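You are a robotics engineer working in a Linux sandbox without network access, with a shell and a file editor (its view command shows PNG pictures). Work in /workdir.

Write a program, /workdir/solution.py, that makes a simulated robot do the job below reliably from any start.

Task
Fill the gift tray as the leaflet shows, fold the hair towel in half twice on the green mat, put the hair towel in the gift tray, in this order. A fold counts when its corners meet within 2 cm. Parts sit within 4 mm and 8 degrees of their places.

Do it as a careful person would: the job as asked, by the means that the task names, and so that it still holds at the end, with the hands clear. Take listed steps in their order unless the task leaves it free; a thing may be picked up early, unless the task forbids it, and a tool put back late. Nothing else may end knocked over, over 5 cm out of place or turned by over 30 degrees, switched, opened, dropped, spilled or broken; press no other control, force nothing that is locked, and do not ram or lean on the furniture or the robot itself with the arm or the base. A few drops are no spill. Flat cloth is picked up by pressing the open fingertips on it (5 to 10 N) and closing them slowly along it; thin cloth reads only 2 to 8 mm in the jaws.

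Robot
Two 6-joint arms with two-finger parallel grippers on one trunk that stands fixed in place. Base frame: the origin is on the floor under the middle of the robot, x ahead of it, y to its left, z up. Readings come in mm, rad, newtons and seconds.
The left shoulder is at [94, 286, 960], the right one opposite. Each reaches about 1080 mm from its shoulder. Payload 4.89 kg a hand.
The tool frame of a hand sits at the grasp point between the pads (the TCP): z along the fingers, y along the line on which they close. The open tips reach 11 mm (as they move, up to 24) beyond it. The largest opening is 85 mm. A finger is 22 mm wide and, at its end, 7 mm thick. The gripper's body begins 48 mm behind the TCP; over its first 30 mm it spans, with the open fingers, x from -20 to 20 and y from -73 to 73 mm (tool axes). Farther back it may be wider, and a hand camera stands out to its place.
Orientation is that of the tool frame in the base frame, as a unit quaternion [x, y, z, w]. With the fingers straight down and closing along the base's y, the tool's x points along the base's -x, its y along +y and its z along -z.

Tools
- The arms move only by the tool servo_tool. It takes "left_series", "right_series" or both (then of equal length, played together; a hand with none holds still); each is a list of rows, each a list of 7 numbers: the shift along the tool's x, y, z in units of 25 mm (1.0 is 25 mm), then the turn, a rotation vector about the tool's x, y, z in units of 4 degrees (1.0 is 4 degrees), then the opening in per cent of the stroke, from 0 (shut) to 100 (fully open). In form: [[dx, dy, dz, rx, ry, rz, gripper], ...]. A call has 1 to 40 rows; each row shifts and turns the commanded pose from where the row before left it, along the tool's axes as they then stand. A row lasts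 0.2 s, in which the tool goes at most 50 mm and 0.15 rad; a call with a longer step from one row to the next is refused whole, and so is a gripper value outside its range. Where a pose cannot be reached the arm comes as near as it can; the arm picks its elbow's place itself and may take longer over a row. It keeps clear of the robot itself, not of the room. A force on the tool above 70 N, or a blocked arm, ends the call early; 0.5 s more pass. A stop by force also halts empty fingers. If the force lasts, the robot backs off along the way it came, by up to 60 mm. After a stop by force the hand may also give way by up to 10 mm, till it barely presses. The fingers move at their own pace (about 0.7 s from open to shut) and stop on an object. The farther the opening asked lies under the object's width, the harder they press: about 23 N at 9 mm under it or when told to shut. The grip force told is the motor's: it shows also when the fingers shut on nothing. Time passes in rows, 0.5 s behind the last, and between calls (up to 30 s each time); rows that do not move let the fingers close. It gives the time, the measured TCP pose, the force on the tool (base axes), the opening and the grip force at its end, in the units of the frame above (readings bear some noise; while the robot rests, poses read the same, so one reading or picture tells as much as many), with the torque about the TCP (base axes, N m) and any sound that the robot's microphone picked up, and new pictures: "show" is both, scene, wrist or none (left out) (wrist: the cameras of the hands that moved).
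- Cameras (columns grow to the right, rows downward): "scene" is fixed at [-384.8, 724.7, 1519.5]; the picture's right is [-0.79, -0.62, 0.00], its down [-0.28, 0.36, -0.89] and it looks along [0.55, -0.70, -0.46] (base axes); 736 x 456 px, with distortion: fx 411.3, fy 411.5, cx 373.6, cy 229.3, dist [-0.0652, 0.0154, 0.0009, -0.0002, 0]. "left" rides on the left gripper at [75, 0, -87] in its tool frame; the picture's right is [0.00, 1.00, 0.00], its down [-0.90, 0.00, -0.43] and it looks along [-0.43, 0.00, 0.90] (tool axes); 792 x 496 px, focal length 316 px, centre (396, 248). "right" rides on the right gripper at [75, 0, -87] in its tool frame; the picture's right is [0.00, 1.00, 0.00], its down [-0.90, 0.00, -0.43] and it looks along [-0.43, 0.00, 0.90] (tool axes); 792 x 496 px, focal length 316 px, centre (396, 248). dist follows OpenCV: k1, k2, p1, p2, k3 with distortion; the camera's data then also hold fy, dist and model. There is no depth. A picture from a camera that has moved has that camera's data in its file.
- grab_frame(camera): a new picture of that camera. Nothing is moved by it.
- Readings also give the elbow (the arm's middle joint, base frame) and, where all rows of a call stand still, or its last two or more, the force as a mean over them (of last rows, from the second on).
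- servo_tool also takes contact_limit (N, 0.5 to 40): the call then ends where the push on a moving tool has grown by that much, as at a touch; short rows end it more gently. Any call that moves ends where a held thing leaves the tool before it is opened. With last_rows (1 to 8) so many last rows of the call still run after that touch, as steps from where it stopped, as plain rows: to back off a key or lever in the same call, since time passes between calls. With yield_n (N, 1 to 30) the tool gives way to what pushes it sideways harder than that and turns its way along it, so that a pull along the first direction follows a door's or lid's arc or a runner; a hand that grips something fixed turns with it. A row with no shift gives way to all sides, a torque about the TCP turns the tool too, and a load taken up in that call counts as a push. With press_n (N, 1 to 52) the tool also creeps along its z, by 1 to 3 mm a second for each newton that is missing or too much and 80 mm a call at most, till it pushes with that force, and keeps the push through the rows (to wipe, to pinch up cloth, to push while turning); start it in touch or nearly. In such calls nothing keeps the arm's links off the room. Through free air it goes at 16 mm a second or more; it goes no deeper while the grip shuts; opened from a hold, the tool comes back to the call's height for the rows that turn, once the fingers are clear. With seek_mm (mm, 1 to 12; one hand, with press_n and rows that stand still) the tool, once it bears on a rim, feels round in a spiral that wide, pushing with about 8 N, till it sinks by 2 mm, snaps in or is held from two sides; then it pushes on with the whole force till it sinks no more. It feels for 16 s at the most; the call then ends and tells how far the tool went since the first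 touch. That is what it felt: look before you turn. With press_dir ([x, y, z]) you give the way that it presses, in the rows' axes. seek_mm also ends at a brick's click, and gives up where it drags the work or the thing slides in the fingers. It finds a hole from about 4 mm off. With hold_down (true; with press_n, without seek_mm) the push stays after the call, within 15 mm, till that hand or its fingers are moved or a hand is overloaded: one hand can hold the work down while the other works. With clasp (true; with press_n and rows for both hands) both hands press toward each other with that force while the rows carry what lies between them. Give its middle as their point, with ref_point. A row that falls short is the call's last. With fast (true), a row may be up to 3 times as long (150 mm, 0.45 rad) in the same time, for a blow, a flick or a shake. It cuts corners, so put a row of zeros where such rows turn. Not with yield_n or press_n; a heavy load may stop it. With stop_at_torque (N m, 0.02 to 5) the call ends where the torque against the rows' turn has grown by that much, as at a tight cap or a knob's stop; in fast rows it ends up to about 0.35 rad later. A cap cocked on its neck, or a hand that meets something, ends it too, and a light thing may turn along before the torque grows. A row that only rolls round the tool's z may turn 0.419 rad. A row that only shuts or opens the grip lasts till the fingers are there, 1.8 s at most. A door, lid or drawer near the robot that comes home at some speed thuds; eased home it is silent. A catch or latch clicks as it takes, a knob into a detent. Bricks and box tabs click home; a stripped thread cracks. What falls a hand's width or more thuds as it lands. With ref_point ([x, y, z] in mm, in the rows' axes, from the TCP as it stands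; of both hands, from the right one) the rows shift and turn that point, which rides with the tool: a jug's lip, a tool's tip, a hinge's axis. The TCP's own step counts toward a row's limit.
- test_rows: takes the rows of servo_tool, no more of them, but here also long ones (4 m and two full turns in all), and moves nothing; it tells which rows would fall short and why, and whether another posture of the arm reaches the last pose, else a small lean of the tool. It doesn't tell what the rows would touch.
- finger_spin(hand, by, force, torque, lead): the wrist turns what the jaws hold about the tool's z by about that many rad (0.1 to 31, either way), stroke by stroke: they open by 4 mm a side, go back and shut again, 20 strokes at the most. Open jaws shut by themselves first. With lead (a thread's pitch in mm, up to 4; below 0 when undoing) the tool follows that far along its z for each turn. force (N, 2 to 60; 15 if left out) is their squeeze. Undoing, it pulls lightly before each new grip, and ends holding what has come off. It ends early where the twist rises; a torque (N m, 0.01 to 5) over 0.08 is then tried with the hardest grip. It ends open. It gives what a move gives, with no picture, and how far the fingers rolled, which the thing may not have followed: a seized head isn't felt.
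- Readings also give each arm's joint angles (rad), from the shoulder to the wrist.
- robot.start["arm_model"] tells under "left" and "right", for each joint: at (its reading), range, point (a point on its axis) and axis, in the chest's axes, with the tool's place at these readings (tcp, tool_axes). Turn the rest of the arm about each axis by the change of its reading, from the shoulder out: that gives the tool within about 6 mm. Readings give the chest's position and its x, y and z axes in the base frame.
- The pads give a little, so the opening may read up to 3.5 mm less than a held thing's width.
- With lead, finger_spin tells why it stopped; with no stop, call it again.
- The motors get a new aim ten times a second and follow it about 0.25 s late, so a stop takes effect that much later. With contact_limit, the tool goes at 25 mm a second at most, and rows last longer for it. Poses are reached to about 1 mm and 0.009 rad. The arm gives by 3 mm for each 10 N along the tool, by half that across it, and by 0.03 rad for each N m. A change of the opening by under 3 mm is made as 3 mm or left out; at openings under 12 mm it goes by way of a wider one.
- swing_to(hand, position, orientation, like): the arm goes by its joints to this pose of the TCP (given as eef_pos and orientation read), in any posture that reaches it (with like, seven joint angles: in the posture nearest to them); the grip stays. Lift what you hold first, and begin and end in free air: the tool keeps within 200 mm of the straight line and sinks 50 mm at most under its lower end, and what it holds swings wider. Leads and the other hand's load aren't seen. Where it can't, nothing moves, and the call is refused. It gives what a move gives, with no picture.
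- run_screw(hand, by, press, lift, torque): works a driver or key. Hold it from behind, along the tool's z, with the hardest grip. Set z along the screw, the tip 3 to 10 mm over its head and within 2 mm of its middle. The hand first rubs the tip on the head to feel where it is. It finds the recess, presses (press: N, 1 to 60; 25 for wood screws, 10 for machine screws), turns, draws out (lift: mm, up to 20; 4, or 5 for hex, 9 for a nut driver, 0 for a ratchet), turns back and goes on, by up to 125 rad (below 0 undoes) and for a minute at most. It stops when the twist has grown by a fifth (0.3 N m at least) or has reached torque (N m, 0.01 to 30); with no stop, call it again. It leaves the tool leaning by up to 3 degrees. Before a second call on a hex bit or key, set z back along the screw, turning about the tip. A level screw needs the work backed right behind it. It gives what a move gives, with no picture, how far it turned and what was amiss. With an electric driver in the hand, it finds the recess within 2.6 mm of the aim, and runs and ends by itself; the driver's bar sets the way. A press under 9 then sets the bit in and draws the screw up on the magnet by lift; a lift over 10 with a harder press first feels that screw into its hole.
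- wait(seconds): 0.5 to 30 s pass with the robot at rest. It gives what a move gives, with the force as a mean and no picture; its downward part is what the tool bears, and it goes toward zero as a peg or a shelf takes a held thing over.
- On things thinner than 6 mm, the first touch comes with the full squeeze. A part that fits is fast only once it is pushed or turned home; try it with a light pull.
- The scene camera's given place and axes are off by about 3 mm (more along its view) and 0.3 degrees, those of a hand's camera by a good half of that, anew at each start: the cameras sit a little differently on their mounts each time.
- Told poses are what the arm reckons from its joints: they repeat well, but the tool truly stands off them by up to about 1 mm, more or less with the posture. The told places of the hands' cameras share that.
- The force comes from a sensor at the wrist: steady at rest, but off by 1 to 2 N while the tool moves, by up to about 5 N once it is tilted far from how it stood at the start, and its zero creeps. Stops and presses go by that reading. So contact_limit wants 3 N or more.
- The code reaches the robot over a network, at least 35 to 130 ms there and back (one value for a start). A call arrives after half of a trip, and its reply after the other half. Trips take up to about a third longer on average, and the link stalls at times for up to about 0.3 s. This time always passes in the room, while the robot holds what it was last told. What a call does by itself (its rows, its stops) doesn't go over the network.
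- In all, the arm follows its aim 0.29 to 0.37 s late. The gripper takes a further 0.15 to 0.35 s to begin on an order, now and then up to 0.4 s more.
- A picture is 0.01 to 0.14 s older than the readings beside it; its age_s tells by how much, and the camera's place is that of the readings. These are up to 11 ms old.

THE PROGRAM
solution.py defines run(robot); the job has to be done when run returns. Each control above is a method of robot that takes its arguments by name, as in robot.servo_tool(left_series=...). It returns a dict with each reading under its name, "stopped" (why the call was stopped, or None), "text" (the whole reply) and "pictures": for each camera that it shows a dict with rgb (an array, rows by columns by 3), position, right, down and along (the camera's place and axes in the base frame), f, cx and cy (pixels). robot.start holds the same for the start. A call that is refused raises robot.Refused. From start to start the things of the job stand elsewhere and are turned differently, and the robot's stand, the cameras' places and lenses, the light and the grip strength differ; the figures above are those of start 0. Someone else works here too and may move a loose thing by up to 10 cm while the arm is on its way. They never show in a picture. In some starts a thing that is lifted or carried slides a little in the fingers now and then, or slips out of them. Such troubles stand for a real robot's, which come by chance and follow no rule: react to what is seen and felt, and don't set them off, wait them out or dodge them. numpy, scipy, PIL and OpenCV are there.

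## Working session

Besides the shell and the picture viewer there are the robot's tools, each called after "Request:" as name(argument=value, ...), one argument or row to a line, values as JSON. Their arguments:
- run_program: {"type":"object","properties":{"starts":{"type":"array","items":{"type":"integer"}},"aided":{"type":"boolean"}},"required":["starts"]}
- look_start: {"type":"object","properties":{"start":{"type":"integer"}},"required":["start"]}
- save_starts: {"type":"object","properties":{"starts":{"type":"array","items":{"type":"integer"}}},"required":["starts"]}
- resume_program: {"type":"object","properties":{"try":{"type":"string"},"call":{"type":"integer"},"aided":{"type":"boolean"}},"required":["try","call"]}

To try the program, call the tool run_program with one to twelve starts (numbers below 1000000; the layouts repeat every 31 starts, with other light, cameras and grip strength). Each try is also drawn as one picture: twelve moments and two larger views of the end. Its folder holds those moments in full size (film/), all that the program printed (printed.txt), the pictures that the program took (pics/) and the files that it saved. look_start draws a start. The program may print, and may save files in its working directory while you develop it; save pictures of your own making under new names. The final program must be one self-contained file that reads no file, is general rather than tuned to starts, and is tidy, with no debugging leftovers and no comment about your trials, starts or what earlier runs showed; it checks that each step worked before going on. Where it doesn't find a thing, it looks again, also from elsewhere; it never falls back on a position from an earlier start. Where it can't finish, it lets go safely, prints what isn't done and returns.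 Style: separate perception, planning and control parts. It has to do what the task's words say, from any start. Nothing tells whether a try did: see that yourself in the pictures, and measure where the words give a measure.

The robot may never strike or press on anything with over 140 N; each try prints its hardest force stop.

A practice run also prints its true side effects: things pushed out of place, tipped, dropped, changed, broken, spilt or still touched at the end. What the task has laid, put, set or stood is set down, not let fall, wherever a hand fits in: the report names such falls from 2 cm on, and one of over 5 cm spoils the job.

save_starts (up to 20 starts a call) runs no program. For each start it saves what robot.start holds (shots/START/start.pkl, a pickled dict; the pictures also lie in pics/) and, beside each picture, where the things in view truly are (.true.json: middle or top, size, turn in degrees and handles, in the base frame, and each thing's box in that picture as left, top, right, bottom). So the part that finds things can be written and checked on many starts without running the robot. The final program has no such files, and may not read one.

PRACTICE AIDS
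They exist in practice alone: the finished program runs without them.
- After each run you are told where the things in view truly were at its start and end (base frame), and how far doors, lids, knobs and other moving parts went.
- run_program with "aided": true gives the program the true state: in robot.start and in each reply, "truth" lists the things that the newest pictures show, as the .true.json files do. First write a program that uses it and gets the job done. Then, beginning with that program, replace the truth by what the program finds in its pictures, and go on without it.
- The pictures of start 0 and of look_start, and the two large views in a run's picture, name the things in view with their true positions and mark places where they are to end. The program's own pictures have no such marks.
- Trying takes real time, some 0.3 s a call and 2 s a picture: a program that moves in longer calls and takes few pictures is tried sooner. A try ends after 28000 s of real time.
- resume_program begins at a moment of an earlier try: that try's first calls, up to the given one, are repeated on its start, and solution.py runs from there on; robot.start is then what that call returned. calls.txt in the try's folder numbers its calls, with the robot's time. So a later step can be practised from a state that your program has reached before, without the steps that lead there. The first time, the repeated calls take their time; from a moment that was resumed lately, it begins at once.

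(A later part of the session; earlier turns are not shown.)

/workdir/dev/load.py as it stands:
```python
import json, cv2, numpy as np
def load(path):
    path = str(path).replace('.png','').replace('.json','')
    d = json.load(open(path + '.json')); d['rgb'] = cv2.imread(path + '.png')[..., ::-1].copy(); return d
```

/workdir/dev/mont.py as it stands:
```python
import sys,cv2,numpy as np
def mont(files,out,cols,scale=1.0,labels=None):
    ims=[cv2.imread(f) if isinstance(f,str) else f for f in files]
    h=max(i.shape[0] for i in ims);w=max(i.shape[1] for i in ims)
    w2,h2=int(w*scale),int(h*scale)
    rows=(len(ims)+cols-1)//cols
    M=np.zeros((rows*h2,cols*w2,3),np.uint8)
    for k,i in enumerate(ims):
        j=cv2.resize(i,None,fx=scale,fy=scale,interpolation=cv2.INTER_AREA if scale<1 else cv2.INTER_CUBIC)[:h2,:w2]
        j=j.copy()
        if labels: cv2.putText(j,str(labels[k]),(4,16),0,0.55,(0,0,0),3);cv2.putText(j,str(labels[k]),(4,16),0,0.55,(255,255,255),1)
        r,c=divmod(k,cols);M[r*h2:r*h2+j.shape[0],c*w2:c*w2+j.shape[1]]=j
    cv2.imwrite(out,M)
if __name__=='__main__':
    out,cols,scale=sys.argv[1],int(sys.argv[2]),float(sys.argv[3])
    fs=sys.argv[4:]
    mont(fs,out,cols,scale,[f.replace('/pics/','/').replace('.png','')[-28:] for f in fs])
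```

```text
truly, at the end (base frame, mm): mini shampoo middle [734.0, 383.0, 787.0], turned 14.0 degrees; mini conditioner middle [733.0, 324.0, 787.0], turned -15.0 degrees; mini shower gel middle [734.0, 266.0, 787.0], turned 97.0 degrees; wrapped soap middle [734.0, 195.0, 765.0], turned -180.0 degrees; hair towel middle [776.0, -91.0, 747.0], its own corners [[914.0, -288.0, 745.0], [680.0, -280.0, 745.0], [683.0, 93.0, 745.0], [876.0, 126.0, 748.0]], 81% lying open; green mat top [775.0, -105.0, 742.0], turned -90.0 degrees; gift tray top [865.0, 285.0, 745.0], turned -180.0 degrees; red mailer left front ear middle [656.0, -578.0, 741.0], turned to -0.0 degrees (shut 90.0, open 0.0); red mailer left inner wall middle [733.0, -511.0, 741.0], turned to -0.0 degrees (shut 90.0, open 0.0); red mailer left outer wall middle [733.0, -570.0, 741.0], turned to -0.0 degrees (shut 90.0, open 0.0); red mailer front wall middle [655.0, -685.0, 741.0], turned to 0.0 degrees (shut 90.0, open 0.0)
truly, parts that move: red mailer left front ear turns from 90 (shut) to 0 (open) degrees: -0 at the start, -0 to -0 on the way, -0 at the end; red mailer left inner wall turns from 90 (shut) to 0 (open) degrees: -0 at the start, -0 to -0 on the way, -0 at the end; red mailer left wall top turns from 90 (shut) to 0 (open) degrees: -0 at the start, -0 to -0 on the way, -0 at the end; red mailer left outer wall turns from 90 (shut) to 0 (open) degrees: -0 at the start, -0 to -0 on the way, -0 at the end; red mailer front wall turns from 90 (shut) to 0 (open) degrees: 0 at the start, 0 to 0 on the way, 0 at the end; red mailer left back ear turns from 90 (shut) to 0 (open) degrees: 0 at the start, 0 to 0 on the way, 0 at the end; red mailer left lid wing turns from 90 (shut) to 0 (open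) degrees: 0 at the start, 0 to 0 on the way, 0 at the end; red mailer lid turns from 90 (shut) to 0 (open) degrees: -0 at the start, -0 to -0 on the way, -0 at the end
 STOCK show None sham [0.9, -0.2] cond [0.5, -0.6] show [0.5, -0.3] soap [0.8, 0.6]t126 a0.35  
  MISS r 0.0 [4.8];  open-1 [(3,34),(1,28)] [4.8, 4.1]; STOP step:1584>open_out:1643>carry:1607>move:1204 stopped in row 11 (right hand): the held thing left the tool; the comm {'l': ([721, -12, 1024], [1.0, -1.0, 0.0]), 'r': ([787, -225, 1020], [0.0, -0.0, 0.0])}
SETBACK stopped in row 11 (right hand): the held thing left the tool; the commanded pose is now th
t186 a0.35  
nip  open+1 [(2,126),(1,29)] [3.0, 3.3];  half 160 [3.0, 3.3];t237 a0.64  
  open+1 [(3,33),(1,31)] [4.1, 4.8];  half 192 [4.1, 4.8];t280 a0.62  
 STOP step:1584>open_out:1638>take:1594>pinch:1285 stopped in row 8 (left hand): the held thing left the tool; the comman {'l': ([739, -27, 773], [-0.0, -1.0, 3.0]), 'r': ([886, -306, 772], [0.0, -0.0, 2.0])}
nip  open-1 [(2,6),(1,32)] [5.9, 4.1];  half 164 [3.3, 3.7];t319 a0.63  
  open+1 [(3,32),(1,25)] [4.1, 6.7];  half 192 [4.1, 5.9];t365 a0.41  
  MISS l 0.0 [];nip  open-1 [(2,29),(1,20)] [4.4, 4.4];  half 170 [4.1, 3.7];t431 a0.59  
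  open+1 [(3,30),(1,22)] [4.1, 8.1];  half 192 [4.1, 4.8];t481 a0.43  
  MISS l 1.5 [1.5];  MISS r 0.0 [8.9];nip  open-1 [(2,37),(1,21)] [8.9, 5.9];  half 164 [8.5, 4.8];t569 a0.61  
  open+1 [(3,31),(1,22)] [4.1, 7.8];  half 191 [4.1, 7.0];t613 a0.45  
  MISS l 1.5 [1.5];nip  open-1 [(2,31),(1,32)] [8.1, 3.0];  half 173 [7.8, 1.9]; STOP run:1827>step:1584>open_out:1650>move:1204 stopped in row 18 (right hand): the held thing left the tool; the comm {'l': ([666, 66, 777], [2.0, -2.0, 3.0]), 'r': ([670, -281, 774], [1.0, -0.0, 0.0])}
SETBACK stopped in row 18 (right hand): the held thing left the tool; the commanded pose is now th

start 752: the program crashed; ended at 102 s after 75 calls; force stops 0; side effects: none; picture: runs/050_start752/film.png
truly, at the start (base frame, mm): mini shampoo middle [627.0, 491.0, 782.0], turned 58.0 degrees; mini conditioner middle [642.0, 435.0, 782.0], turned -89.0 degrees; mini shower gel middle [639.0, 373.0, 782.0], turned 26.0 degrees; wrapped soap middle [631.0, 276.0, 760.0], turned 180.0 degrees; hair towel middle [748.0, -105.0, 763.0], its own corners [[747.0, -111.0, 745.0], [853.0, -208.0, 749.0], [841.0, 0.0, 745.0], [638.0, 42.0, 745.0]], 35% lying open; green mat top [775.0, -5.0, 742.0], turned -90.0 degrees; gift tray top [864.0, 385.0, 745.0], turned 180.0 degrees; gift tray middle [830.0, 385.0, 757.0], turned 180.0 degrees
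truly, at the end (base frame, mm): mini shampoo middle [732.0, 483.0, 787.0], turned 57.0 degrees; mini conditioner middle [732.0, 425.0, 787.0], turned -89.0 degrees; mini shower gel middle [731.0, 367.0, 787.0], turned 26.0 degrees; wrapped soap middle [663.0, 354.0, 760.0], turned -175.0 degrees; hair towel middle [748.0, -105.0, 763.0], its own corners [[747.0, -111.0, 745.0], [853.0, -208.0, 749.0], [841.0, 0.0, 745.0], [638.0, 42.0, 745.0]], 35% lying open; green mat top [775.0, -5.0, 742.0], turned -90.0 degrees; gift tray top [864.0, 385.0, 745.0], turned 180.0 degrees; gift tray middle [830.0, 385.0, 757.0], turned 180.0 degrees; red mailer left front ear middle [656.0, -478.0, 741.0], turned to -0.0 degrees (shut 90.0, open 0.0); red mailer front wall middle [655.0, -585.0, 741.0], turned to 0.0 degrees (shut 90.0, open 0.0); red mailer left outer wall middle [733.0, -470.0, 741.0], turned to -0.0 degrees (shut 90.0, open 0.0); red mailer left inner wall middle [733.0, -411.0, 741.0], turned to -0.0 degrees (shut 90.0, open 0.0); gift leaflet middle [1137.0, 171.0, 873.0], turned -88.0 degrees; red mailer middle [733.0, -585.0, 741.0], turned -90.0 degrees; red mailer right front ear middle [656.0, -692.0, 741.0], turned to -0.0 degrees (shut 90.0, open 0.0)
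truly, parts that move: red mailer left front ear turns from 90 (shut) to 0 (open) degrees: -0 at the start, -0 to -0 on the way, -0 at the end; red mailer front wall turns from 90 (shut) to 0 (open) degrees: 0 at the start, 0 to 0 on the way, 0 at the end; red mailer left outer wall turns from 90 (shut) to 0 (open) degrees: -0 at the start, -0 to -0 on the way, -0 at the end; red mailer left wall top turns from 90 (shut) to 0 (open) degrees: -0 at the start, -0 to -0 on the way, -0 at the end; red mailer left inner wall turns from 90 (shut) to 0 (open) degrees: -0 at the start, -0 to -0 on the way, -0 at the end; red mailer right front ear turns from 90 (shut) to 0 (open) degrees: -0 at the start, -0 to -0 on the way, -0 at the end
 sham [-0.2, -0.1] cond [-0.8, -0.2] show [-1.2, -0.5]Trying again: the soap is not in the jaws
 fallen 0.83solution.py:1797: RuntimeWarning: invalid value encountered in arccos
  if t and pose: print('', t['tilt'], f.room.tray.local(np.array(t['centre'])).round().tolist(), 'near', round(length(near - t['centre'][:2])), pose and ((pose.p - t['centre']).round().astype(int).tolist(), round(np.degrees(np.arccos(pose.R[2, 2])))))
Traceback (most recent call last):
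  File "solution.py", line 1813, in run
    try: Filler(hands, bench).fill()
         ~~~~~~~~~~~~~~~~~~~~~~~~~^^
  File "solution.py", line 1348, in fill
    self.persist(part)
    ~~~~~~~~~~~~^^^^^^
  File "solution.py", line 1355, in persist
    if (part not in self.upset and attempt < 2) or self.stand_up(part, attempt == 4):
                                                   ~~~~~~~~~~~~~^^^^^^^^^^^^^^^^^^^^
  File "solution.py", line 1506, in stand_up
    pose = self.search(part)
  File "solution.py", line 1497, in search
    note_fallen(self, part, pose, near)
    ~~~~~~~~~~~^^^^^^^^^^^^^^^^^^^^^^^^
  File "solution.py", line 1797, in note_fallen
    if t and pose: print('', t['tilt'], f.room.tray.local(np.array(t['centre'])).round().tolist(), 'near', round(length(near - t['centre'][:2])), pose and ((pose.p - t['centre']).round().astype(int).tolist(), round(np.degrees(np.arccos(pose.R[2, 2])))))
                                                                                                                                                                                                                 ~~~~~^^^^^^^^^^^^^^^^^^^^^^^^^^^^^^^^^^^^^
ValueError: cannot convert float NaN to integer

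start 753: the program ran to its end; ended at 617 s after 252 calls; force stops 0; side effects: none; picture: runs/050_start753/film.png
truly, at the start (base frame, mm): mini shampoo middle [624.0, 458.0, 782.0], turned 112.0 degrees; mini conditioner middle [636.0, 375.0, 782.0], turned 97.0 degrees; mini shower gel middle [652.0, 308.0, 782.0], turned -173.0 degrees; wrapped soap middle [624.0, 241.0, 760.0], turned 2.0 degrees; hair towel middle [753.0, -51.0, 764.0], its own corners [[742.0, -62.0, 745.0], [849.0, -164.0, 747.0], [834.0, 73.0, 745.0], [660.0, 89.0, 745.0]], 33% lying open; green mat top [775.0, -55.0, 742.0], turned -90.0 degrees; gift tray top [864.0, 335.0, 745.0], turned 180.0 degrees
truly, at the end (base frame, mm): mini shampoo middle [733.0, 433.0, 787.0], turned 112.0 degrees; mini conditioner middle [732.0, 375.0, 787.0], turned 97.0 degrees; mini shower gel middle [732.0, 316.0, 787.0], turned -173.0 degrees; wrapped soap middle [733.0, 245.0, 765.0], turned 0.0 degrees; hair towel middle [857.0, 368.0, 759.0], its own corners [[920.0, 272.0, 748.0], [924.0, 268.0, 754.0], [922.0, 266.0, 759.0], [920.0, 280.0, 766.0]], 24% lying open; green mat top [775.0, -55.0, 742.0], turned -90.0 degrees; gift tray top [864.0, 335.0, 745.0], turned 180.0 degrees; gift tray middle [830.0, 335.0, 757.0], turned 180.0 degrees; red mailer left front ear middle [656.0, -528.0, 741.0], turned to -0.0 degrees (shut 90.0, open 0.0); red mailer front wall middle [655.0, -635.0, 741.0], turned to 0.0 degrees (shut 90.0, open 0.0); red mailer left inner wall middle [733.0, -461.0, 741.0], turned to -0.0 degrees (shut 90.0, open 0.0); red mailer left outer wall middle [733.0, -520.0, 741.0], turned to -0.0 degrees (shut 90.0, open 0.0)
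truly, parts that move: red mailer left front ear turns from 90 (shut) to 0 (open) degrees: -0 at the start, -0 to -0 on the way, -0 at the end; red mailer front wall turns from 90 (shut) to 0 (open) degrees: 0 at the start, 0 to 0 on the way, 0 at the end; red mailer left inner wall turns from 90 (shut) to 0 (open) degrees: -0 at the start, -0 to -0 on the way, -0 at the end; red mailer left wall top turns from 90 (shut) to 0 (open) degrees: -0 at the start, -0 to -0 on the way, -0 at the end; red mailer left outer wall turns from 90 (shut) to 0 (open) degrees: -0 at the start, -0 to -0 on the way, -0 at the end; red mailer left back ear turns from 90 (shut) to 0 (open) degrees: 0 at the start, 0 to 0 on the way, 0 at the end; red mailer left lid wing turns from 90 (shut) to 0 (open) degrees: 0 at the start, 0 to 0 on the way, 0 at the end; red mailer back wall turns from 90 (shut) to 0 (open) degrees: -0 at the start, -0 to -0 on the way, -0 at the end
 sham [0.8, -0.3] cond [0.1, 0.3] show [0.2, -0.5] soap [0.4, -0.4]t122 a0.35  
  open-1 [(3,31),(1,27)] [4.5, 4.9];  half 182 [4.5, 4.5];t175 a0.55  
  open+1 [(2,30),(1,30)] [5.2, 5.2];  half 151 [5.2, 4.9];t222 a0.85  
  open-1 [(3,33),(1,29)] [3.8, 7.7];  half 193 [3.8, 6.6];t271 a0.59  
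nip  open+1 [(2,31),(1,30)] [3.1, 5.2];  half 159 [2.8, 4.9];t313 a0.88 (9,21) [241,276,358,368] [[20,9],[-62,4],[-2,-4],[-2,0]]
  open+1 [(2,33),(0,25)] [3.5, 9.1];  half 193 [3.5, 8.8];t356 a0.58  
  MISS l 2.8 [2.8];nip  open-1 [(3,34),(0,11)] [4.5, 5.2];  half 135 [3.8, 4.5];t413 a0.87 (15,16) [268,276,344,391] [[8,64],[-3,30],[-6,-1],[1,-2]]
  open-1 [(2,32),(0,18)] [3.8, 8.8];  half 189 [3.8, 8.4];t453 a0.57  
 STOP step:1584>open_out:1638>take:1594>pinch:1285 stopped in row 8 (left hand): the held thing left the tool; the comman {'l': ([657, 133, 773], [0.0, -0.0, 2.0]), 'r': ([877, -141, 771], [1.0, -0.0, 2.0])}
  MISS r 0.0 [5.2];nip  open+1 [(2,25),(1,27)] [5.6, 3.8];  half 167 [3.1, 3.8];t502 a1.02 (6,11) [278,280,417,403] [[-1,3],[-7,2],[-9,-1],[0,-1]]
 F1 (-33,-27,0,(1.0,8,8,0),(1.0,8,8,0))  f1 [4.9, 5.2];t543 a0.53 (5,12) [147,141,425,424] [[-15,8],[-8,6],[-13,-1],[-6,-5]]
 #0@545  f2 ['r', 0, 0, 0, 0] [8.8]; w0.0 w0.1 w1.5 pulled 10t578 a0.28 (11,9) [142,147,212,225] S15 [[-10,20],[-4,16],[-7,7],[-10,22]]
 #1@580 tow l0,0,35  spine l [8.8]; #2@617TRAY S 14 [[55, -61], [59, -65], [57, -67], [55, -53]]

start 756: the program ran to its end; ended at 327 s after 155 calls; force stops 0; side effects: none; picture: runs/050_start756/film.png
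truly, at the start (base frame, mm): mini shampoo middle [705.0, 499.0, 782.0], turned -69.0 degrees; mini conditioner middle [710.0, 390.0, 782.0], turned -80.0 degrees; mini shower gel middle [679.0, 323.0, 782.0], turned -113.0 degrees; wrapped soap middle [671.0, 247.0, 760.0], turned -171.0 degrees; hair towel middle [844.0, -89.0, 763.0], its own corners [[835.0, -90.0, 745.0], [939.0, -189.0, 748.0], [944.0, -9.0, 745.0], [753.0, 67.0, 745.0]], 32% lying open; green mat top [825.0, -55.0, 742.0], turned -90.0 degrees; gift tray top [914.0, 335.0, 745.0], turned 180.0 degrees
truly, at the end (base frame, mm): mini shampoo middle [783.0, 433.0, 787.0], turned -70.0 degrees; mini conditioner middle [783.0, 374.0, 787.0], turned -80.0 degrees; mini shower gel middle [784.0, 316.0, 787.0], turned -113.0 degrees; wrapped soap middle [783.0, 243.0, 765.0], turned -179.0 degrees; hair towel middle [929.0, 370.0, 759.0], its own corners [[1001.0, 285.0, 748.0], [1006.0, 269.0, 749.0], [1004.0, 281.0, 759.0], [1001.0, 287.0, 765.0]], 25% lying open; green mat top [825.0, -55.0, 742.0], turned -90.0 degrees; gift tray top [915.0, 334.0, 745.0], turned -180.0 degrees; gift tray middle [881.0, 334.0, 757.0], turned -180.0 degrees; gift leaflet middle [1181.0, 159.0, 873.0], turned -83.0 degrees; red mailer left front ear middle [706.0, -528.0, 741.0], turned to -0.0 degrees (shut 90.0, open 0.0); red mailer front wall middle [705.0, -635.0, 741.0], turned to 0.0 degrees (shut 90.0, open 0.0)
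truly, parts that move: red mailer left front ear turns from 90 (shut) to 0 (open) degrees: -0 at the start, -0 to -0 on the way, -0 at the end; red mailer front wall turns from 90 (shut) to 0 (open) degrees: 0 at the start, 0 to 0 on the way, 0 at the end; red mailer left inner wall turns from 90 (shut) to 0 (open) degrees: -0 at the start, -0 to -0 on the way, -0 at the end; red mailer left wall top turns from 90 (shut) to 0 (open) degrees: -0 at the start, -0 to -0 on the way, -0 at the end; red mailer left outer wall turns from 90 (shut) to 0 (open) degrees: -0 at the start, -0 to -0 on the way, -0 at the end; red mailer left back ear turns from 90 (shut) to 0 (open) degrees: 0 at the start, 0 to 0 on the way, 0 at the end; red mailer left lid wing turns from 90 (shut) to 0 (open) degrees: 0 at the start, 0 to 0 on the way, 0 at the end; red mailer back wall turns from 90 (shut) to 0 (open) degrees: -0 at the start, -0 to -0 on the way, -0 at the end
 sham [-0.1, -1.1] cond [0.5, -0.2] show [0.8, -0.2] soap [0.4, -1.7]t120 a0.33  
  open+1 [(3,31),(1,41)] [5.9, 13.5];  half 192 [4.3, 5.7];t170 a0.59  
  open-1 [(3,27),(0,32)] [7.6, 6.5];  half 167 [4.1, 4.3];t219 a1.00 (4,13) [276,270,400,419] [[3,0],[-2,0],[-2,-2],[-2,2]]
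 F1 (-84,-3,0,(1.0,8,8,0),(1.0,8,8,0))  f1 [4.3, 4.1];t251 a0.53 (6,15) [144,138,420,428] [[-12,11],[-4,2],[-8,0],[-3,-10]]
 #0@253  f2 ['r', 0, 0, 0, 0] [11.9]; w0.0 w0.0 w0.0 w0.0 w0.5 pulled 20t292 a0.27 (13,9) [142,144,206,224] S14 [[-12,14],[-3,6],[-7,6],[-11,17]]
 #1@294 tow l0,10,35  spine l [10.0]; #2@327TRAY S 19 [[86, -47], [91, -63], [89, -51], [86, -45]]

start 758: the program ran to its end; ended at 314 s after 147 calls; force stops 0; side effects: wk towel is still touched; picture: runs/050_start758/film.png
truly, at the start (base frame, mm): mini shampoo middle [626.0, 560.0, 782.0], turned 121.0 degrees; mini conditioner middle [663.0, 484.0, 782.0], turned -95.0 degrees; mini shower gel middle [635.0, 400.0, 782.0], turned -89.0 degrees; wrapped soap middle [633.0, 334.0, 760.0], turned 175.0 degrees; hair towel middle [780.0, -55.0, 764.0], its own corners [[768.0, -61.0, 745.0], [902.0, -133.0, 746.0], [844.0, 60.0, 745.0], [637.0, 51.0, 745.0]], 35% lying open; green mat top [775.0, 45.0, 742.0], turned -90.0 degrees; gift tray top [864.0, 435.0, 745.0], turned 180.0 degrees; gift tray middle [830.0, 435.0, 757.0], turned 180.0 degrees
truly, at the end (base frame, mm): mini shampoo middle [732.0, 532.0, 787.0], turned 121.0 degrees; mini conditioner middle [732.0, 474.0, 787.0], turned -95.0 degrees; wrapped soap middle [732.0, 345.0, 765.0], turned 180.0 degrees; hair towel middle [826.0, 426.0, 812.0], its own corners [[854.0, 486.0, 748.0], [861.0, 491.0, 754.0], [861.0, 489.0, 760.0], [850.0, 491.0, 765.0]], 11% lying open; green mat top [775.0, 45.0, 742.0], turned -90.0 degrees; gift tray middle [830.0, 435.0, 757.0], turned 180.0 degrees; red mailer left front ear middle [656.0, -428.0, 741.0], turned to -0.0 degrees (shut 90.0, open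 0.0); red mailer front wall middle [655.0, -535.0, 741.0], turned to 0.0 degrees (shut 90.0, open 0.0); gift leaflet middle [1101.0, 142.0, 873.0], turned -93.0 degrees; red mailer right front ear middle [656.0, -642.0, 741.0], turned to -0.0 degrees (shut 90.0, open 0.0); red mailer left outer wall middle [733.0, -420.0, 741.0], turned to -0.0 degrees (shut 90.0, open 0.0); red mailer left wall top middle [733.0, -390.0, 741.0], turned to -0.0 degrees (shut 90.0, open 0.0); red mailer middle [733.0, -535.0, 741.0], turned -90.0 degrees; red mailer left inner wall middle [733.0, -361.0, 741.0], turned to -0.0 degrees (shut 90.0, open 0.0)
truly, parts that move: red mailer left front ear turns from 90 (shut) to 0 (open) degrees: -0 at the start, -0 to -0 on the way, -0 at the end; red mailer front wall turns from 90 (shut) to 0 (open) degrees: 0 at the start, 0 to 0 on the way, 0 at the end; red mailer right front ear turns from 90 (shut) to 0 (open) degrees: -0 at the start, -0 to -0 on the way, -0 at the end; red mailer left outer wall turns from 90 (shut) to 0 (open) degrees: -0 at the start, -0 to -0 on the way, -0 at the end; red mailer left wall top turns from 90 (shut) to 0 (open) degrees: -0 at the start, -0 to -0 on the way, -0 at the end; red mailer left inner wall turns from 90 (shut) to 0 (open) degrees: -0 at the start, -0 to -0 on the way, -0 at the end; red mailer left back ear turns from 90 (shut) to 0 (open) degrees: 0 at the start, 0 to 0 on the way, 0 at the end; red mailer left lid wing turns from 90 (shut) to 0 (open) degrees: 0 at the start, 0 to 0 on the way, 0 at the end
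 sham [-0.5, -0.8] cond [-0.8, -0.2] show [-0.2, -0.3] soap [-0.4, 0.2]t119 a0.37  
  open+1 [(3,31),(1,38)] [5.9, 11.2];  half 187 [4.8, 11.2];t169 a0.67  
  open-1 [(3,33),(0,31)] [4.5, 6.4];  half 165 [3.9, 4.5];t216 a1.01 (4,13) [274,271,404,419] [[3,6],[-1,1],[3,-1],[1,2]]
 F1 (-39,-29,0,(1.0,8,8,0),(1.0,8,8,0))  f1 [3.9, 4.5];t247 a0.53 (5,14) [143,139,417,425] [[-10,10],[-2,4],[-3,0],[-2,-7]]
 #0@249  f2 ['l', 0, 0, 24, 0] [8.7]; w1.2 pulled 0t277 a0.27 (9,7) [142,145,210,214] S9 [[-8,7],[0,2],[-8,3],[-5,10]]
 #1@279 tow l0,0,35  spine l [13.7]; #2@314TRAY S 11 [[-11, 51], [-4, 56], [-4, 54], [-15, 56]]

start 772: the program ran to its end; ended at 650 s after 275 calls; force stops 0; side effects: none; picture: runs/050_start772/film.png
truly, at the start (base frame, mm): mini shampoo middle [688.0, 602.0, 782.0], turned -22.0 degrees; mini conditioner middle [694.0, 545.0, 782.0], turned -84.0 degrees; mini shower gel middle [698.0, 449.0, 782.0], turned -9.0 degrees; wrapped soap middle [680.0, 381.0, 760.0], turned -148.0 degrees; hair towel middle [825.0, -13.0, 765.0], its own corners [[812.0, -43.0, 745.0], [932.0, -116.0, 749.0], [907.0, 42.0, 745.0], [717.0, 118.0, 747.0]], 31% lying open; green mat top [825.0, 95.0, 742.0], turned -90.0 degrees; gift tray top [914.0, 485.0, 745.0], turned 180.0 degrees; gift tray middle [880.0, 485.0, 757.0], turned 180.0 degrees
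truly, at the end (base frame, mm): mini shampoo middle [784.0, 583.0, 787.0], turned -22.0 degrees; mini conditioner middle [783.0, 525.0, 787.0], turned -84.0 degrees; mini shower gel middle [783.0, 467.0, 787.0], turned -9.0 degrees; wrapped soap middle [782.0, 394.0, 765.0], turned 180.0 degrees; hair towel middle [757.0, -22.0, 754.0], its own corners [[816.0, -117.0, 745.0], [824.0, -124.0, 751.0], [815.0, -129.0, 756.0], [813.0, -113.0, 763.0]], 27% lying open; green mat top [825.0, 95.0, 742.0], turned -90.0 degrees; gift tray top [914.0, 485.0, 745.0], turned -180.0 degrees; red mailer left inner wall middle [783.0, -311.0, 741.0], turned to -0.0 degrees (shut 90.0, open 0.0); red mailer left lid wing middle [938.0, -389.0, 741.0], turned to 0.0 degrees (shut 90.0, open 0.0); red mailer middle [783.0, -485.0, 741.0], turned -90.0 degrees; red mailer front wall middle [705.0, -485.0, 741.0], turned to 0.0 degrees (shut 90.0, open 0.0); red mailer back wall middle [861.0, -485.0, 741.0], turned to -0.0 degrees (shut 90.0, open 0.0); red mailer lid middle [937.0, -485.0, 741.0], turned to -0.0 degrees (shut 90.0, open 0.0); red mailer tuck flap middle [1010.0, -485.0, 741.0], turned to -0.0 degrees (shut 90.0, open 0.0)
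truly, parts that move: red mailer front wall turns from 90 (shut) to 0 (open) degrees: 0 at the start, 0 to 0 on the way, 0 at the end; red mailer left front ear turns from 90 (shut) to 0 (open) degrees: -0 at the start, -0 to -0 on the way, -0 at the end; red mailer right front ear turns from 90 (shut) to 0 (open) degrees: -0 at the start, -0 to -0 on the way, -0 at the end; red mailer left inner wall turns from 90 (shut) to 0 (open) degrees: -0 at the start, -0 to -0 on the way, -0 at the end; red mailer left wall top turns from 90 (shut) to 0 (open) degrees: -0 at the start, -0 to -0 on the way, -0 at the end; red mailer left back ear turns from 90 (shut) to 0 (open) degrees: 0 at the start, 0 to 0 on the way, 0 at the end; red mailer left lid wing turns from 90 (shut) to 0 (open) degrees: 0 at the start, 0 to 0 on the way, 0 at the end; red mailer left outer wall turns from 90 (shut) to 0 (open) degrees: -0 at the start, -0 to -0 on the way, -0 at the end
 STOCK soap 301 sham [1.2, -0.5] cond [0.5, 0.2] show [1.1, 0.5] STOCK soap 273 STOCK soap 299 STOCK soap 299 STOCK soap 272Trying again: the soap is not seen standing
 STOCK soap None fallen 0.82 0 [-202.0, -103.0] near 4 ([0, -1, 2], 0)
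 soap [0.4, 0.6] STOCK soap None STOCK soap 266 STOCK soap 268 STOCK soap 268 STOCK soap 307Trying again: the soap is not seen standing
 STOCK soap None fallen 0.91 0 [-100.0, -89.0] near 5 ([1, -1, -3], 0)
STUCK soap 18.4
 STOP fill:1348>persist:1356>put_in:1420>set_down:1469 stopped in row 2 (left hand): it sank and bears again, or is held from {'l': ([781, 392, 792], [0.0, 0.0, -0.0]), 'r': ([481, -460, 1081], [-0.0, 0.0, 0.0])}
 soap [-0.6, 3.2] STOCK soap Nonet254 a0.32  
  open-1 [(3,32),(1,27)] [6.4, 6.8];  half 191 [5.2, 3.2];t305 a0.58  
  open+1 [(2,33),(1,27)] [4.4, 6.8];  half 167 [4.4, 4.4];t350 a0.97 (4,25) 
  open-1 [(3,34),(0,32)] [4.4, 7.6]; STOP step:1584>open_out:1642>carry:1607>move:1204 stopped in row 5 (right hand): the held thing left the tool; the comma {'l': ([662, 243, 855], [0.0, -1.0, -1.0]), 'r': ([693, -110, 855], [-0.0, 1.0, -0.0])}
SETBACK stopped in row 5 (right hand): the held thing left the tool; the commanded pose is now the
t405 a0.31  
  MISS r 1.6 [3.2, 1.6];nip  open-1 [(3,19),(0,76)] [3.2, 5.2]; STOP step:1584>open_out:1643>carry:1607>move:1204 stopped in row 7 (right hand): the held thing left the tool; the comma {'l': ([873, 150, 943], [-0.0, -0.0, -3.0]), 'r': ([678, 30, 940], [-0.0, 0.0, 1.0])}
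SETBACK stopped in row 7 (right hand): the held thing left the tool; the commanded pose is now the
t475 a0.27  
  open-1 [(3,30),(0,33)] [8.8, 6.8];  half 167 [8.0, 6.4];t527 a0.89 (6,18) [276,206,398,400] [[0,1],[1,0],[-7,14],[9,4]]
  open+1 [(2,33),(1,35)] [6.4, 8.0];  half 167 [4.4, 4.0];t577 a1.01 (5,17) [273,278,417,396] [[-2,1],[-3,-4],[-5,3],[-1,1]]
 F1 (-75,-25,0,(1.0,8,8,0),(1.0,8,8,0))  f1 [4.4, 4.0];t613 a0.52 (7,12) [143,139,422,424] [[-12,9],[-4,2],[-7,0],[-3,-8]]
 #0@615  f2 ['l', 0, 0, 12, 0] [9.6]; w0.0 w0.0 w0.2 w0.5 pulled 15

start 747: the program ran to its end; ended at 436 s after 177 calls; force stops 0; side effects: wk towel is still touched; picture: runs/050_start747/film.png
truly, at the start (base frame, mm): mini shampoo middle [336.0, 19.0, 782.0], turned -123.0 degrees; mini conditioner middle [392.0, 36.0, 782.0], turned -1.0 degrees; mini shower gel middle [477.0, 52.0, 782.0], turned 20.0 degrees; wrapped soap middle [572.0, 35.0, 760.0], turned -25.0 degrees; hair towel middle [873.0, 176.0, 766.0], its own corners [[882.0, 167.0, 745.0], [936.0, 310.0, 752.0], [815.0, 239.0, 781.0], [762.0, 43.0, 745.0]], 30% lying open; green mat top [855.0, 175.0, 742.0], turned 0.0 degrees; gift tray top [465.0, 264.0, 745.0], turned -90.0 degrees; gift leaflet middle [732.0, 515.0, 873.0], turned 11.0 degrees; gift tray middle [465.0, 230.0, 757.0], turned -90.0 degrees
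truly, at the end (base frame, mm): mini shampoo middle [368.0, 132.0, 787.0], turned -123.0 degrees; mini conditioner middle [425.0, 131.0, 787.0], turned -1.0 degrees; mini shower gel middle [484.0, 131.0, 787.0], turned 19.0 degrees; wrapped soap middle [556.0, 132.0, 765.0], turned -90.0 degrees; hair towel middle [475.0, -452.0, 969.0], its own corners [[541.0, -408.0, 866.0], [526.0, -425.0, 845.0], [530.0, -434.0, 875.0], [529.0, -445.0, 892.0]], 7% lying open; green mat top [855.0, 175.0, 742.0], turned 0.0 degrees; gift tray top [465.0, 264.0, 745.0], turned -90.0 degrees; gift tray middle [465.0, 230.0, 757.0], turned -90.0 degrees; gift leaflet middle [732.0, 515.0, 873.0], turned 11.0 degrees
truly, parts that move: red mailer left inner wall turns from 90 (shut) to 0 (open) degrees: -0 at the start, -0 to -0 on the way, -0 at the end; red mailer left back ear turns from 90 (shut) to 0 (open) degrees: 0 at the start, 0 to 0 on the way, 0 at the end; red mailer left lid wing turns from 90 (shut) to 0 (open) degrees: 0 at the start, 0 to 0 on the way, 0 at the end; red mailer left outer wall turns from 90 (shut) to 0 (open) degrees: -0 at the start, -0 to -0 on the way, -0 at the end; red mailer left front ear turns from 90 (shut) to 0 (open) degrees: -0 at the start, -0 to -0 on the way, -0 at the end; red mailer back wall turns from 90 (shut) to 0 (open) degrees: -0 at the start, -0 to -0 on the way, -0 at the end; red mailer lid turns from 90 (shut) to 0 (open) degrees: -0 at the start, -0 to -0 on the way, -0 at the end; red mailer tuck flap turns from 90 (shut) to 0 (open) degrees: -0 at the start, -0 to -0 on the way, -0 at the end
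 STOCK sham 17 sham [-0.1, -0.5] cond [-0.3, 0.2] show [-1.1, 0.2] soap [-0.4, -1.1]t125 a0.30  
  open-1 [(1,30),(3,31)] [6.6, 4.3];  half 192 [5.9, 4.3];t176 a0.57  
  open+1 [(0,31),(3,33)] [5.9, 8.6];  half 167 [4.3, 6.2];t220 a0.84  
  open-1 [(1,33),(2,23)] [6.6, 8.2];  half 170 [5.9, 6.6];t269 a0.94 (3,13) [237,274,401,405] [[17,4],[-1,-10],[-1,1],[-1,2]]
  open+1 [(0,38),(3,51)] [4.7, 7.4];  half 164 [4.7, 5.5];t318 a0.99 (6,15) [273,273,416,396] [[0,1],[-4,-1],[-4,4],[-1,1]]
 F1 (97,36,90,(0.8,-8,-24,180),(1.0,16,8,0))  f1 [6.6, 5.9];t370 a0.53 (6,11) [143,141,425,429] [[-13,12],[-4,5],[-4,-10],[-9,-3]]
 #0@372  f2 ['l', 0, 0, 24, 0] [9.8]; w2.1 pulled 0t400 a0.27 (9,8) [146,145,208,219] S16 [[-8,12],[2,6],[-9,7],[-7,18]]
 #1@402 tow r16,0,35  spine r [9.4]; #2@436TRAY S 35 [[-695, -62], [-678, -76], [-702, -65], [-711, -64]]

start 761: the program ran to its end; ended at 641 s after 232 calls; force stops 0; side effects: none; picture: runs/050_start761/film.png
truly, at the start (base frame, mm): mini shampoo middle [328.0, -40.0, 782.0], turned 164.0 degrees; mini conditioner middle [441.0, -79.0, 782.0], turned 117.0 degrees; mini shower gel middle [508.0, -54.0, 782.0], turned 59.0 degrees; wrapped soap middle [574.0, -64.0, 760.0], turned -1.0 degrees; hair towel middle [955.0, 61.0, 763.0], its own corners [[966.0, 45.0, 745.0], [1069.0, 152.0, 746.0], [835.0, 145.0, 745.0], [810.0, -13.0, 745.0]], 34% lying open; green mat top [855.0, 75.0, 742.0], turned 0.0 degrees; gift tray top [465.0, 164.0, 745.0], turned -90.0 degrees; gift leaflet middle [760.0, 409.0, 873.0], turned -4.0 degrees; gift tray middle [465.0, 130.0, 757.0], turned -90.0 degrees
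truly, at the end (base frame, mm): mini shampoo middle [367.0, 32.0, 787.0], turned 164.0 degrees; wrapped soap middle [556.0, 31.0, 765.0], turned -90.0 degrees; hair towel middle [702.0, 87.0, 754.0], its own corners [[668.0, -97.0, 750.0], [680.0, -93.0, 745.0], [797.0, 279.0, 744.0], [789.0, 276.0, 753.0]], 38% lying open; green mat top [855.0, 75.0, 742.0], turned 0.0 degrees; gift leaflet middle [759.0, 410.0, 873.0], turned -4.0 degrees; gift tray middle [465.0, 130.0, 757.0], turned -90.0 degrees
truly, parts that move: red mailer left inner wall turns from 90 (shut) to 0 (open) degrees: -0 at the start, -0 to -0 on the way, -0 at the end; red mailer left wall top turns from 90 (shut) to 0 (open) degrees: -0 at the start, -0 to -0 on the way, -0 at the end; red mailer left back ear turns from 90 (shut) to 0 (open) degrees: 0 at the start, 0 to 0 on the way, 0 at the end; red mailer left outer wall turns from 90 (shut) to 0 (open) degrees: -0 at the start, -0 to -0 on the way, -0 at the end; red mailer left lid wing turns from 90 (shut) to 0 (open) degrees: 0 at the start, 0 to 0 on the way, 0 at the end; red mailer left front ear turns from 90 (shut) to 0 (open) degrees: -0 at the start, -0 to -0 on the way, -0 at the end; red mailer back wall turns from 90 (shut) to 0 (open) degrees: -0 at the start, -0 to -0 on the way, -0 at the end; red mailer tuck flap turns from 90 (shut) to 0 (open) degrees: -0 at the start, -0 to -0 on the way, -0 at the end
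 sham [-0.8, -0.2] cond [-0.8, -0.2] show [-0.5, 0.2] soap [-2.4, -1.1]t156 a0.34  
  open+1 [(1,42),(3,31)] [7.6, 4.4];  half 189 [7.6, 4.0];t213 a0.57  
  open-1 [(1,10),(2,31)] [6.4, 6.8];  half 163 [5.6, 6.4];t256 a0.81  
  open-1 [(1,35),(2,32)] [7.2, 4.8];  half 166 [6.4, 4.4];t303 a0.96 (4,19) [267,263,395,405] [[1,0],[0,-5],[1,6],[2,4]]
 F1 (97,28,90,(0.6,-8,-32,180),(1.0,8,8,0))  f1 [6.4, 6.8];t354 a0.53 (7,11) [142,141,421,433] [[-9,13],[-4,2],[-5,-4],[-2,-15]]
 #0@356  MISS l 0.0 [];nip  open+1 [(0,24),(2,35)] [7.2, 3.2];  half 173 [4.0, 2.8];t419 a0.82 (8,20) [222,241,405,389] [[1,-9],[-43,7],[-5,7],[1,2]]
  open-1 [(0,39),(3,34)] [6.4, 4.4];  half 171 [6.0, 4.0];t464 a0.97 (4,15) [272,268,396,417] [[0,-1],[0,0],[2,-3],[0,2]]
 F1 (97,28,90,(0.6,-8,-32,180),(1.0,8,8,0))  f1 [6.8, 6.4];t517 a0.51 (14,17) [139,142,421,424] [[5,16],[-8,-5],[-1,-14],[-16,6]]
 #1@519  slide l [-27. -86.] 0 [];t537 a0.49 (17,35) 
  MISS l 0.0 [];nip  open+1 [(3,21),(0,119)] [8.4, 6.4];  half 192 [7.6, 4.4];t603 a0.41 (9,47) 
  open-1 [(2,123),(0,83)] [8.8, 11.2];  half 160 [8.0, 9.2];

start 764: the program ran to its end; ended at 464 s after 189 calls; force stops 0; side effects: none; picture: runs/050_start764/film.png
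truly, at the start (base frame, mm): mini shampoo middle [406.0, -67.0, 782.0], turned 59.0 degrees; mini conditioner middle [504.0, -160.0, 782.0], turned -127.0 degrees; mini shower gel middle [465.0, -96.0, 782.0], turned -148.0 degrees; wrapped soap middle [433.0, -138.0, 760.0], turned 39.0 degrees; hair towel middle [829.0, -282.0, 761.0], its own corners [[833.0, -297.0, 745.0], [980.0, -239.0, 747.0], [751.0, -161.0, 745.0], [660.0, -291.0, 745.0]], 36% lying open; green mat top [799.0, -269.0, 742.0], turned -45.0 degrees; gift tray top [586.0, 70.0, 745.0], turned -135.0 degrees; gift tray middle [562.0, 46.0, 757.0], turned -135.0 degrees; gift leaflet middle [944.0, 92.0, 873.0], turned -49.0 degrees
truly, at the end (base frame, mm): mini shampoo middle [423.0, 47.0, 787.0], turned 59.0 degrees; mini conditioner middle [465.0, 6.0, 787.0], turned -127.0 degrees; mini shower gel middle [506.0, -37.0, 787.0], turned -147.0 degrees; wrapped soap middle [557.0, -86.0, 765.0], turned 45.0 degrees; hair towel middle [566.0, 95.0, 758.0], its own corners [[679.0, 77.0, 748.0], [691.0, 74.0, 752.0], [680.0, 71.0, 761.0], [672.0, 72.0, 767.0]], 26% lying open; green mat top [799.0, -269.0, 742.0], turned -45.0 degrees; gift tray top [586.0, 70.0, 745.0], turned -135.0 degrees; gift tray middle [562.0, 46.0, 757.0], turned -135.0 degrees; gift leaflet middle [944.0, 92.0, 873.0], turned -49.0 degrees
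truly, parts that move: red mailer left inner wall turns from 90 (shut) to 0 (open) degrees: -0 at the start, -0 to -0 on the way, -0 at the end; red mailer left wall top turns from 90 (shut) to 0 (open) degrees: -0 at the start, -0 to -0 on the way, -0 at the end; red mailer left back ear turns from 90 (shut) to 0 (open) degrees: 0 at the start, 0 to 0 on the way, 0 at the end; red mailer left lid wing turns from 90 (shut) to 0 (open) degrees: 0 at the start, 0 to 0 on the way, 0 at the end; red mailer left outer wall turns from 90 (shut) to 0 (open) degrees: -0 at the start, -0 to -0 on the way, -0 at the end; red mailer left front ear turns from 90 (shut) to 0 (open) degrees: -0 at the start, -0 to -0 on the way, -0 at the end; red mailer lid turns from 90 (shut) to 0 (open) degrees: -0 at the start, -0 to -0 on the way, -0 at the end; red mailer back wall turns from 90 (shut) to 0 (open) degrees: -0 at the start, -0 to -0 on the way, -0 at the end
 STOCK soap None sham [0.3, 0.3] cond [0.7, -0.3] show [-0.3, -1.3] soap [0.0, 0.0]t125 a0.36  
  MISS l 2.4 [2.4];  MISS r 2.4 [8.0, 2.4];  open+1 [(3,30),(1,33)] [7.6, 8.4];  half 194 [6.4, 7.6];t209 a0.56  
  open-1 [(3,39),(0,33)] [8.0, 6.9];  half 163 [7.6, 6.0];t262 a0.79  
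  open+1 [(2,32),(1,36)] [8.0, 6.9];  half 171 [7.1, 6.4];t308 a0.94 (6,14) [279,243,415,399] [[0,0],[-5,1],[-35,-24],[2,1]]
  open-1 [(3,29),(0,31)] [4.1, 7.6];  half 167 [4.1, 4.1];t355 a0.99 (4,12) [271,272,404,417] [[0,-2],[0,-1],[0,-3],[1,0]]
 F1 (-4,0,0,(1.0,8,8,0),(1.0,0,0,0))  f1 [6.0, 6.0];t399 a0.51 (5,15) [140,138,419,424] [[-13,9],[-1,3],[-7,0],[-3,-7]]
 #0@401  f2 ['r', 0, 0, 12, 0] [8.4]; w0.7 pulled 0t429 a0.27 (13,9) [153,146,213,213] S19 [[-14,3],[-2,-2],[-13,-2],[-19,7]]
 #1@431 tow l0,0,35  spine l [8.8]; #2@464TRAY S 19 [[68, -61], [75, -72], [65, -66], [60, -60]]
```

```bash
cd /workdir
sed -i 's/np.arccos(pose.R\[2, 2\])/np.arccos(min(1, pose.R[2, 2]))/' dev/note.py; ls runs/050_start758/film runs/050_start758/pics | tail -60 | tr '\n' ' '; tail -12 runs/050_start758/calls.txt; rm -f view/a.png; python3 dev/t_close.py -c 5 -s 0.9 2 '050*'; cp view/a.png view/b.png;  python3 dev/t_close.py -c 4 -s 0.9 3 '050*'
```

```text
014_left.json 014_left.png 016_left.json 016_left.png 018_left.json 018_left.png 030_left.json 030_left.png 032_left.json 032_left.png 034_left.json 034_left.png 037_left.json 037_left.png 049_left.json 049_left.png 051_left.json 051_left.png 053_left.json 053_left.png 056_left.json 056_left.png 067_left.json 067_left.png 070_left.json 070_left.png 072_left.json 072_left.png 074_left.json 074_left.png 086_left.json 086_left.png 089_left.json 089_left.png 091_left.json 091_left.png 094_left.json 094_left.png 096_left.json 096_left.png 099_left.json 099_left.png 118_left.json 118_left.png 135_left.json 135_left.png 149_left.json 149_left.png 152_left.json 152_left.png 157_left.json 157_left.png 165_left.json 165_left.png 167_left.json 167_left.png 169_left.json 169_left.png 182_left.json 182_left.png 136 282.2 s grab_frame
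137 286.4 s servo_tool
138 287.8 s servo_tool
139 289.1 s servo_tool
140 292.3 s servo_tool
141 296.6 s servo_tool
142 300.9 s servo_tool
143 303.2 s servo_tool
144 306.6 s servo_tool
145 308.5 s servo_tool
146 313.9 s servo_tool
147 313.9 s grab_frame
```

View /workdir/view/b.png

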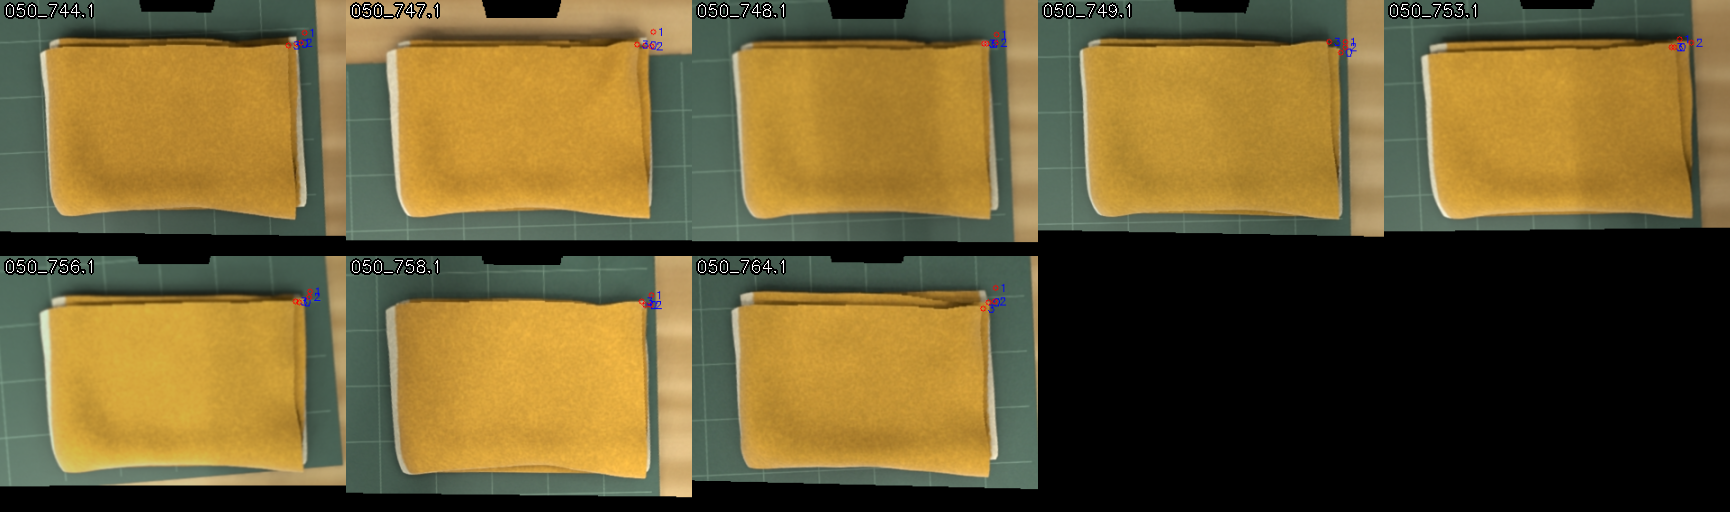

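View /workdir/view/a.png

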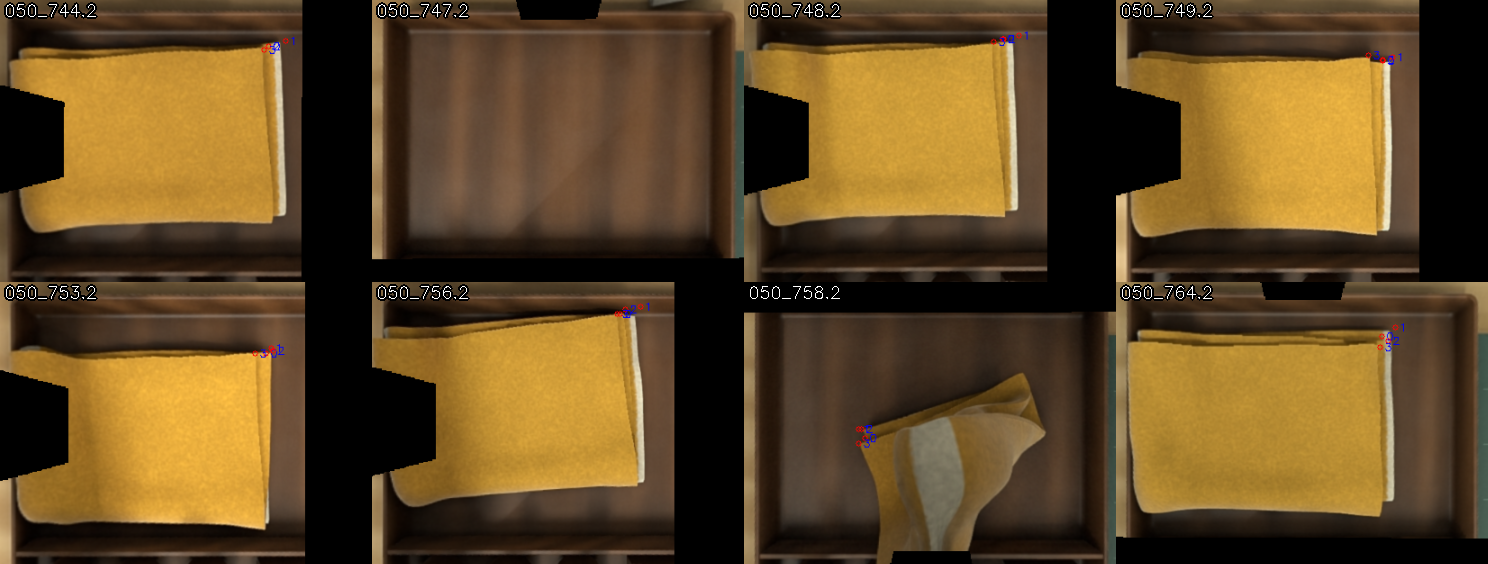

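```bash
cd /workdir && rm -f view/a.png; python3 dev/t_run.py -c 6 -s 0.75 050_start751 050_start753:0:8 050_start748:0:6
```

```text
(no output)
```

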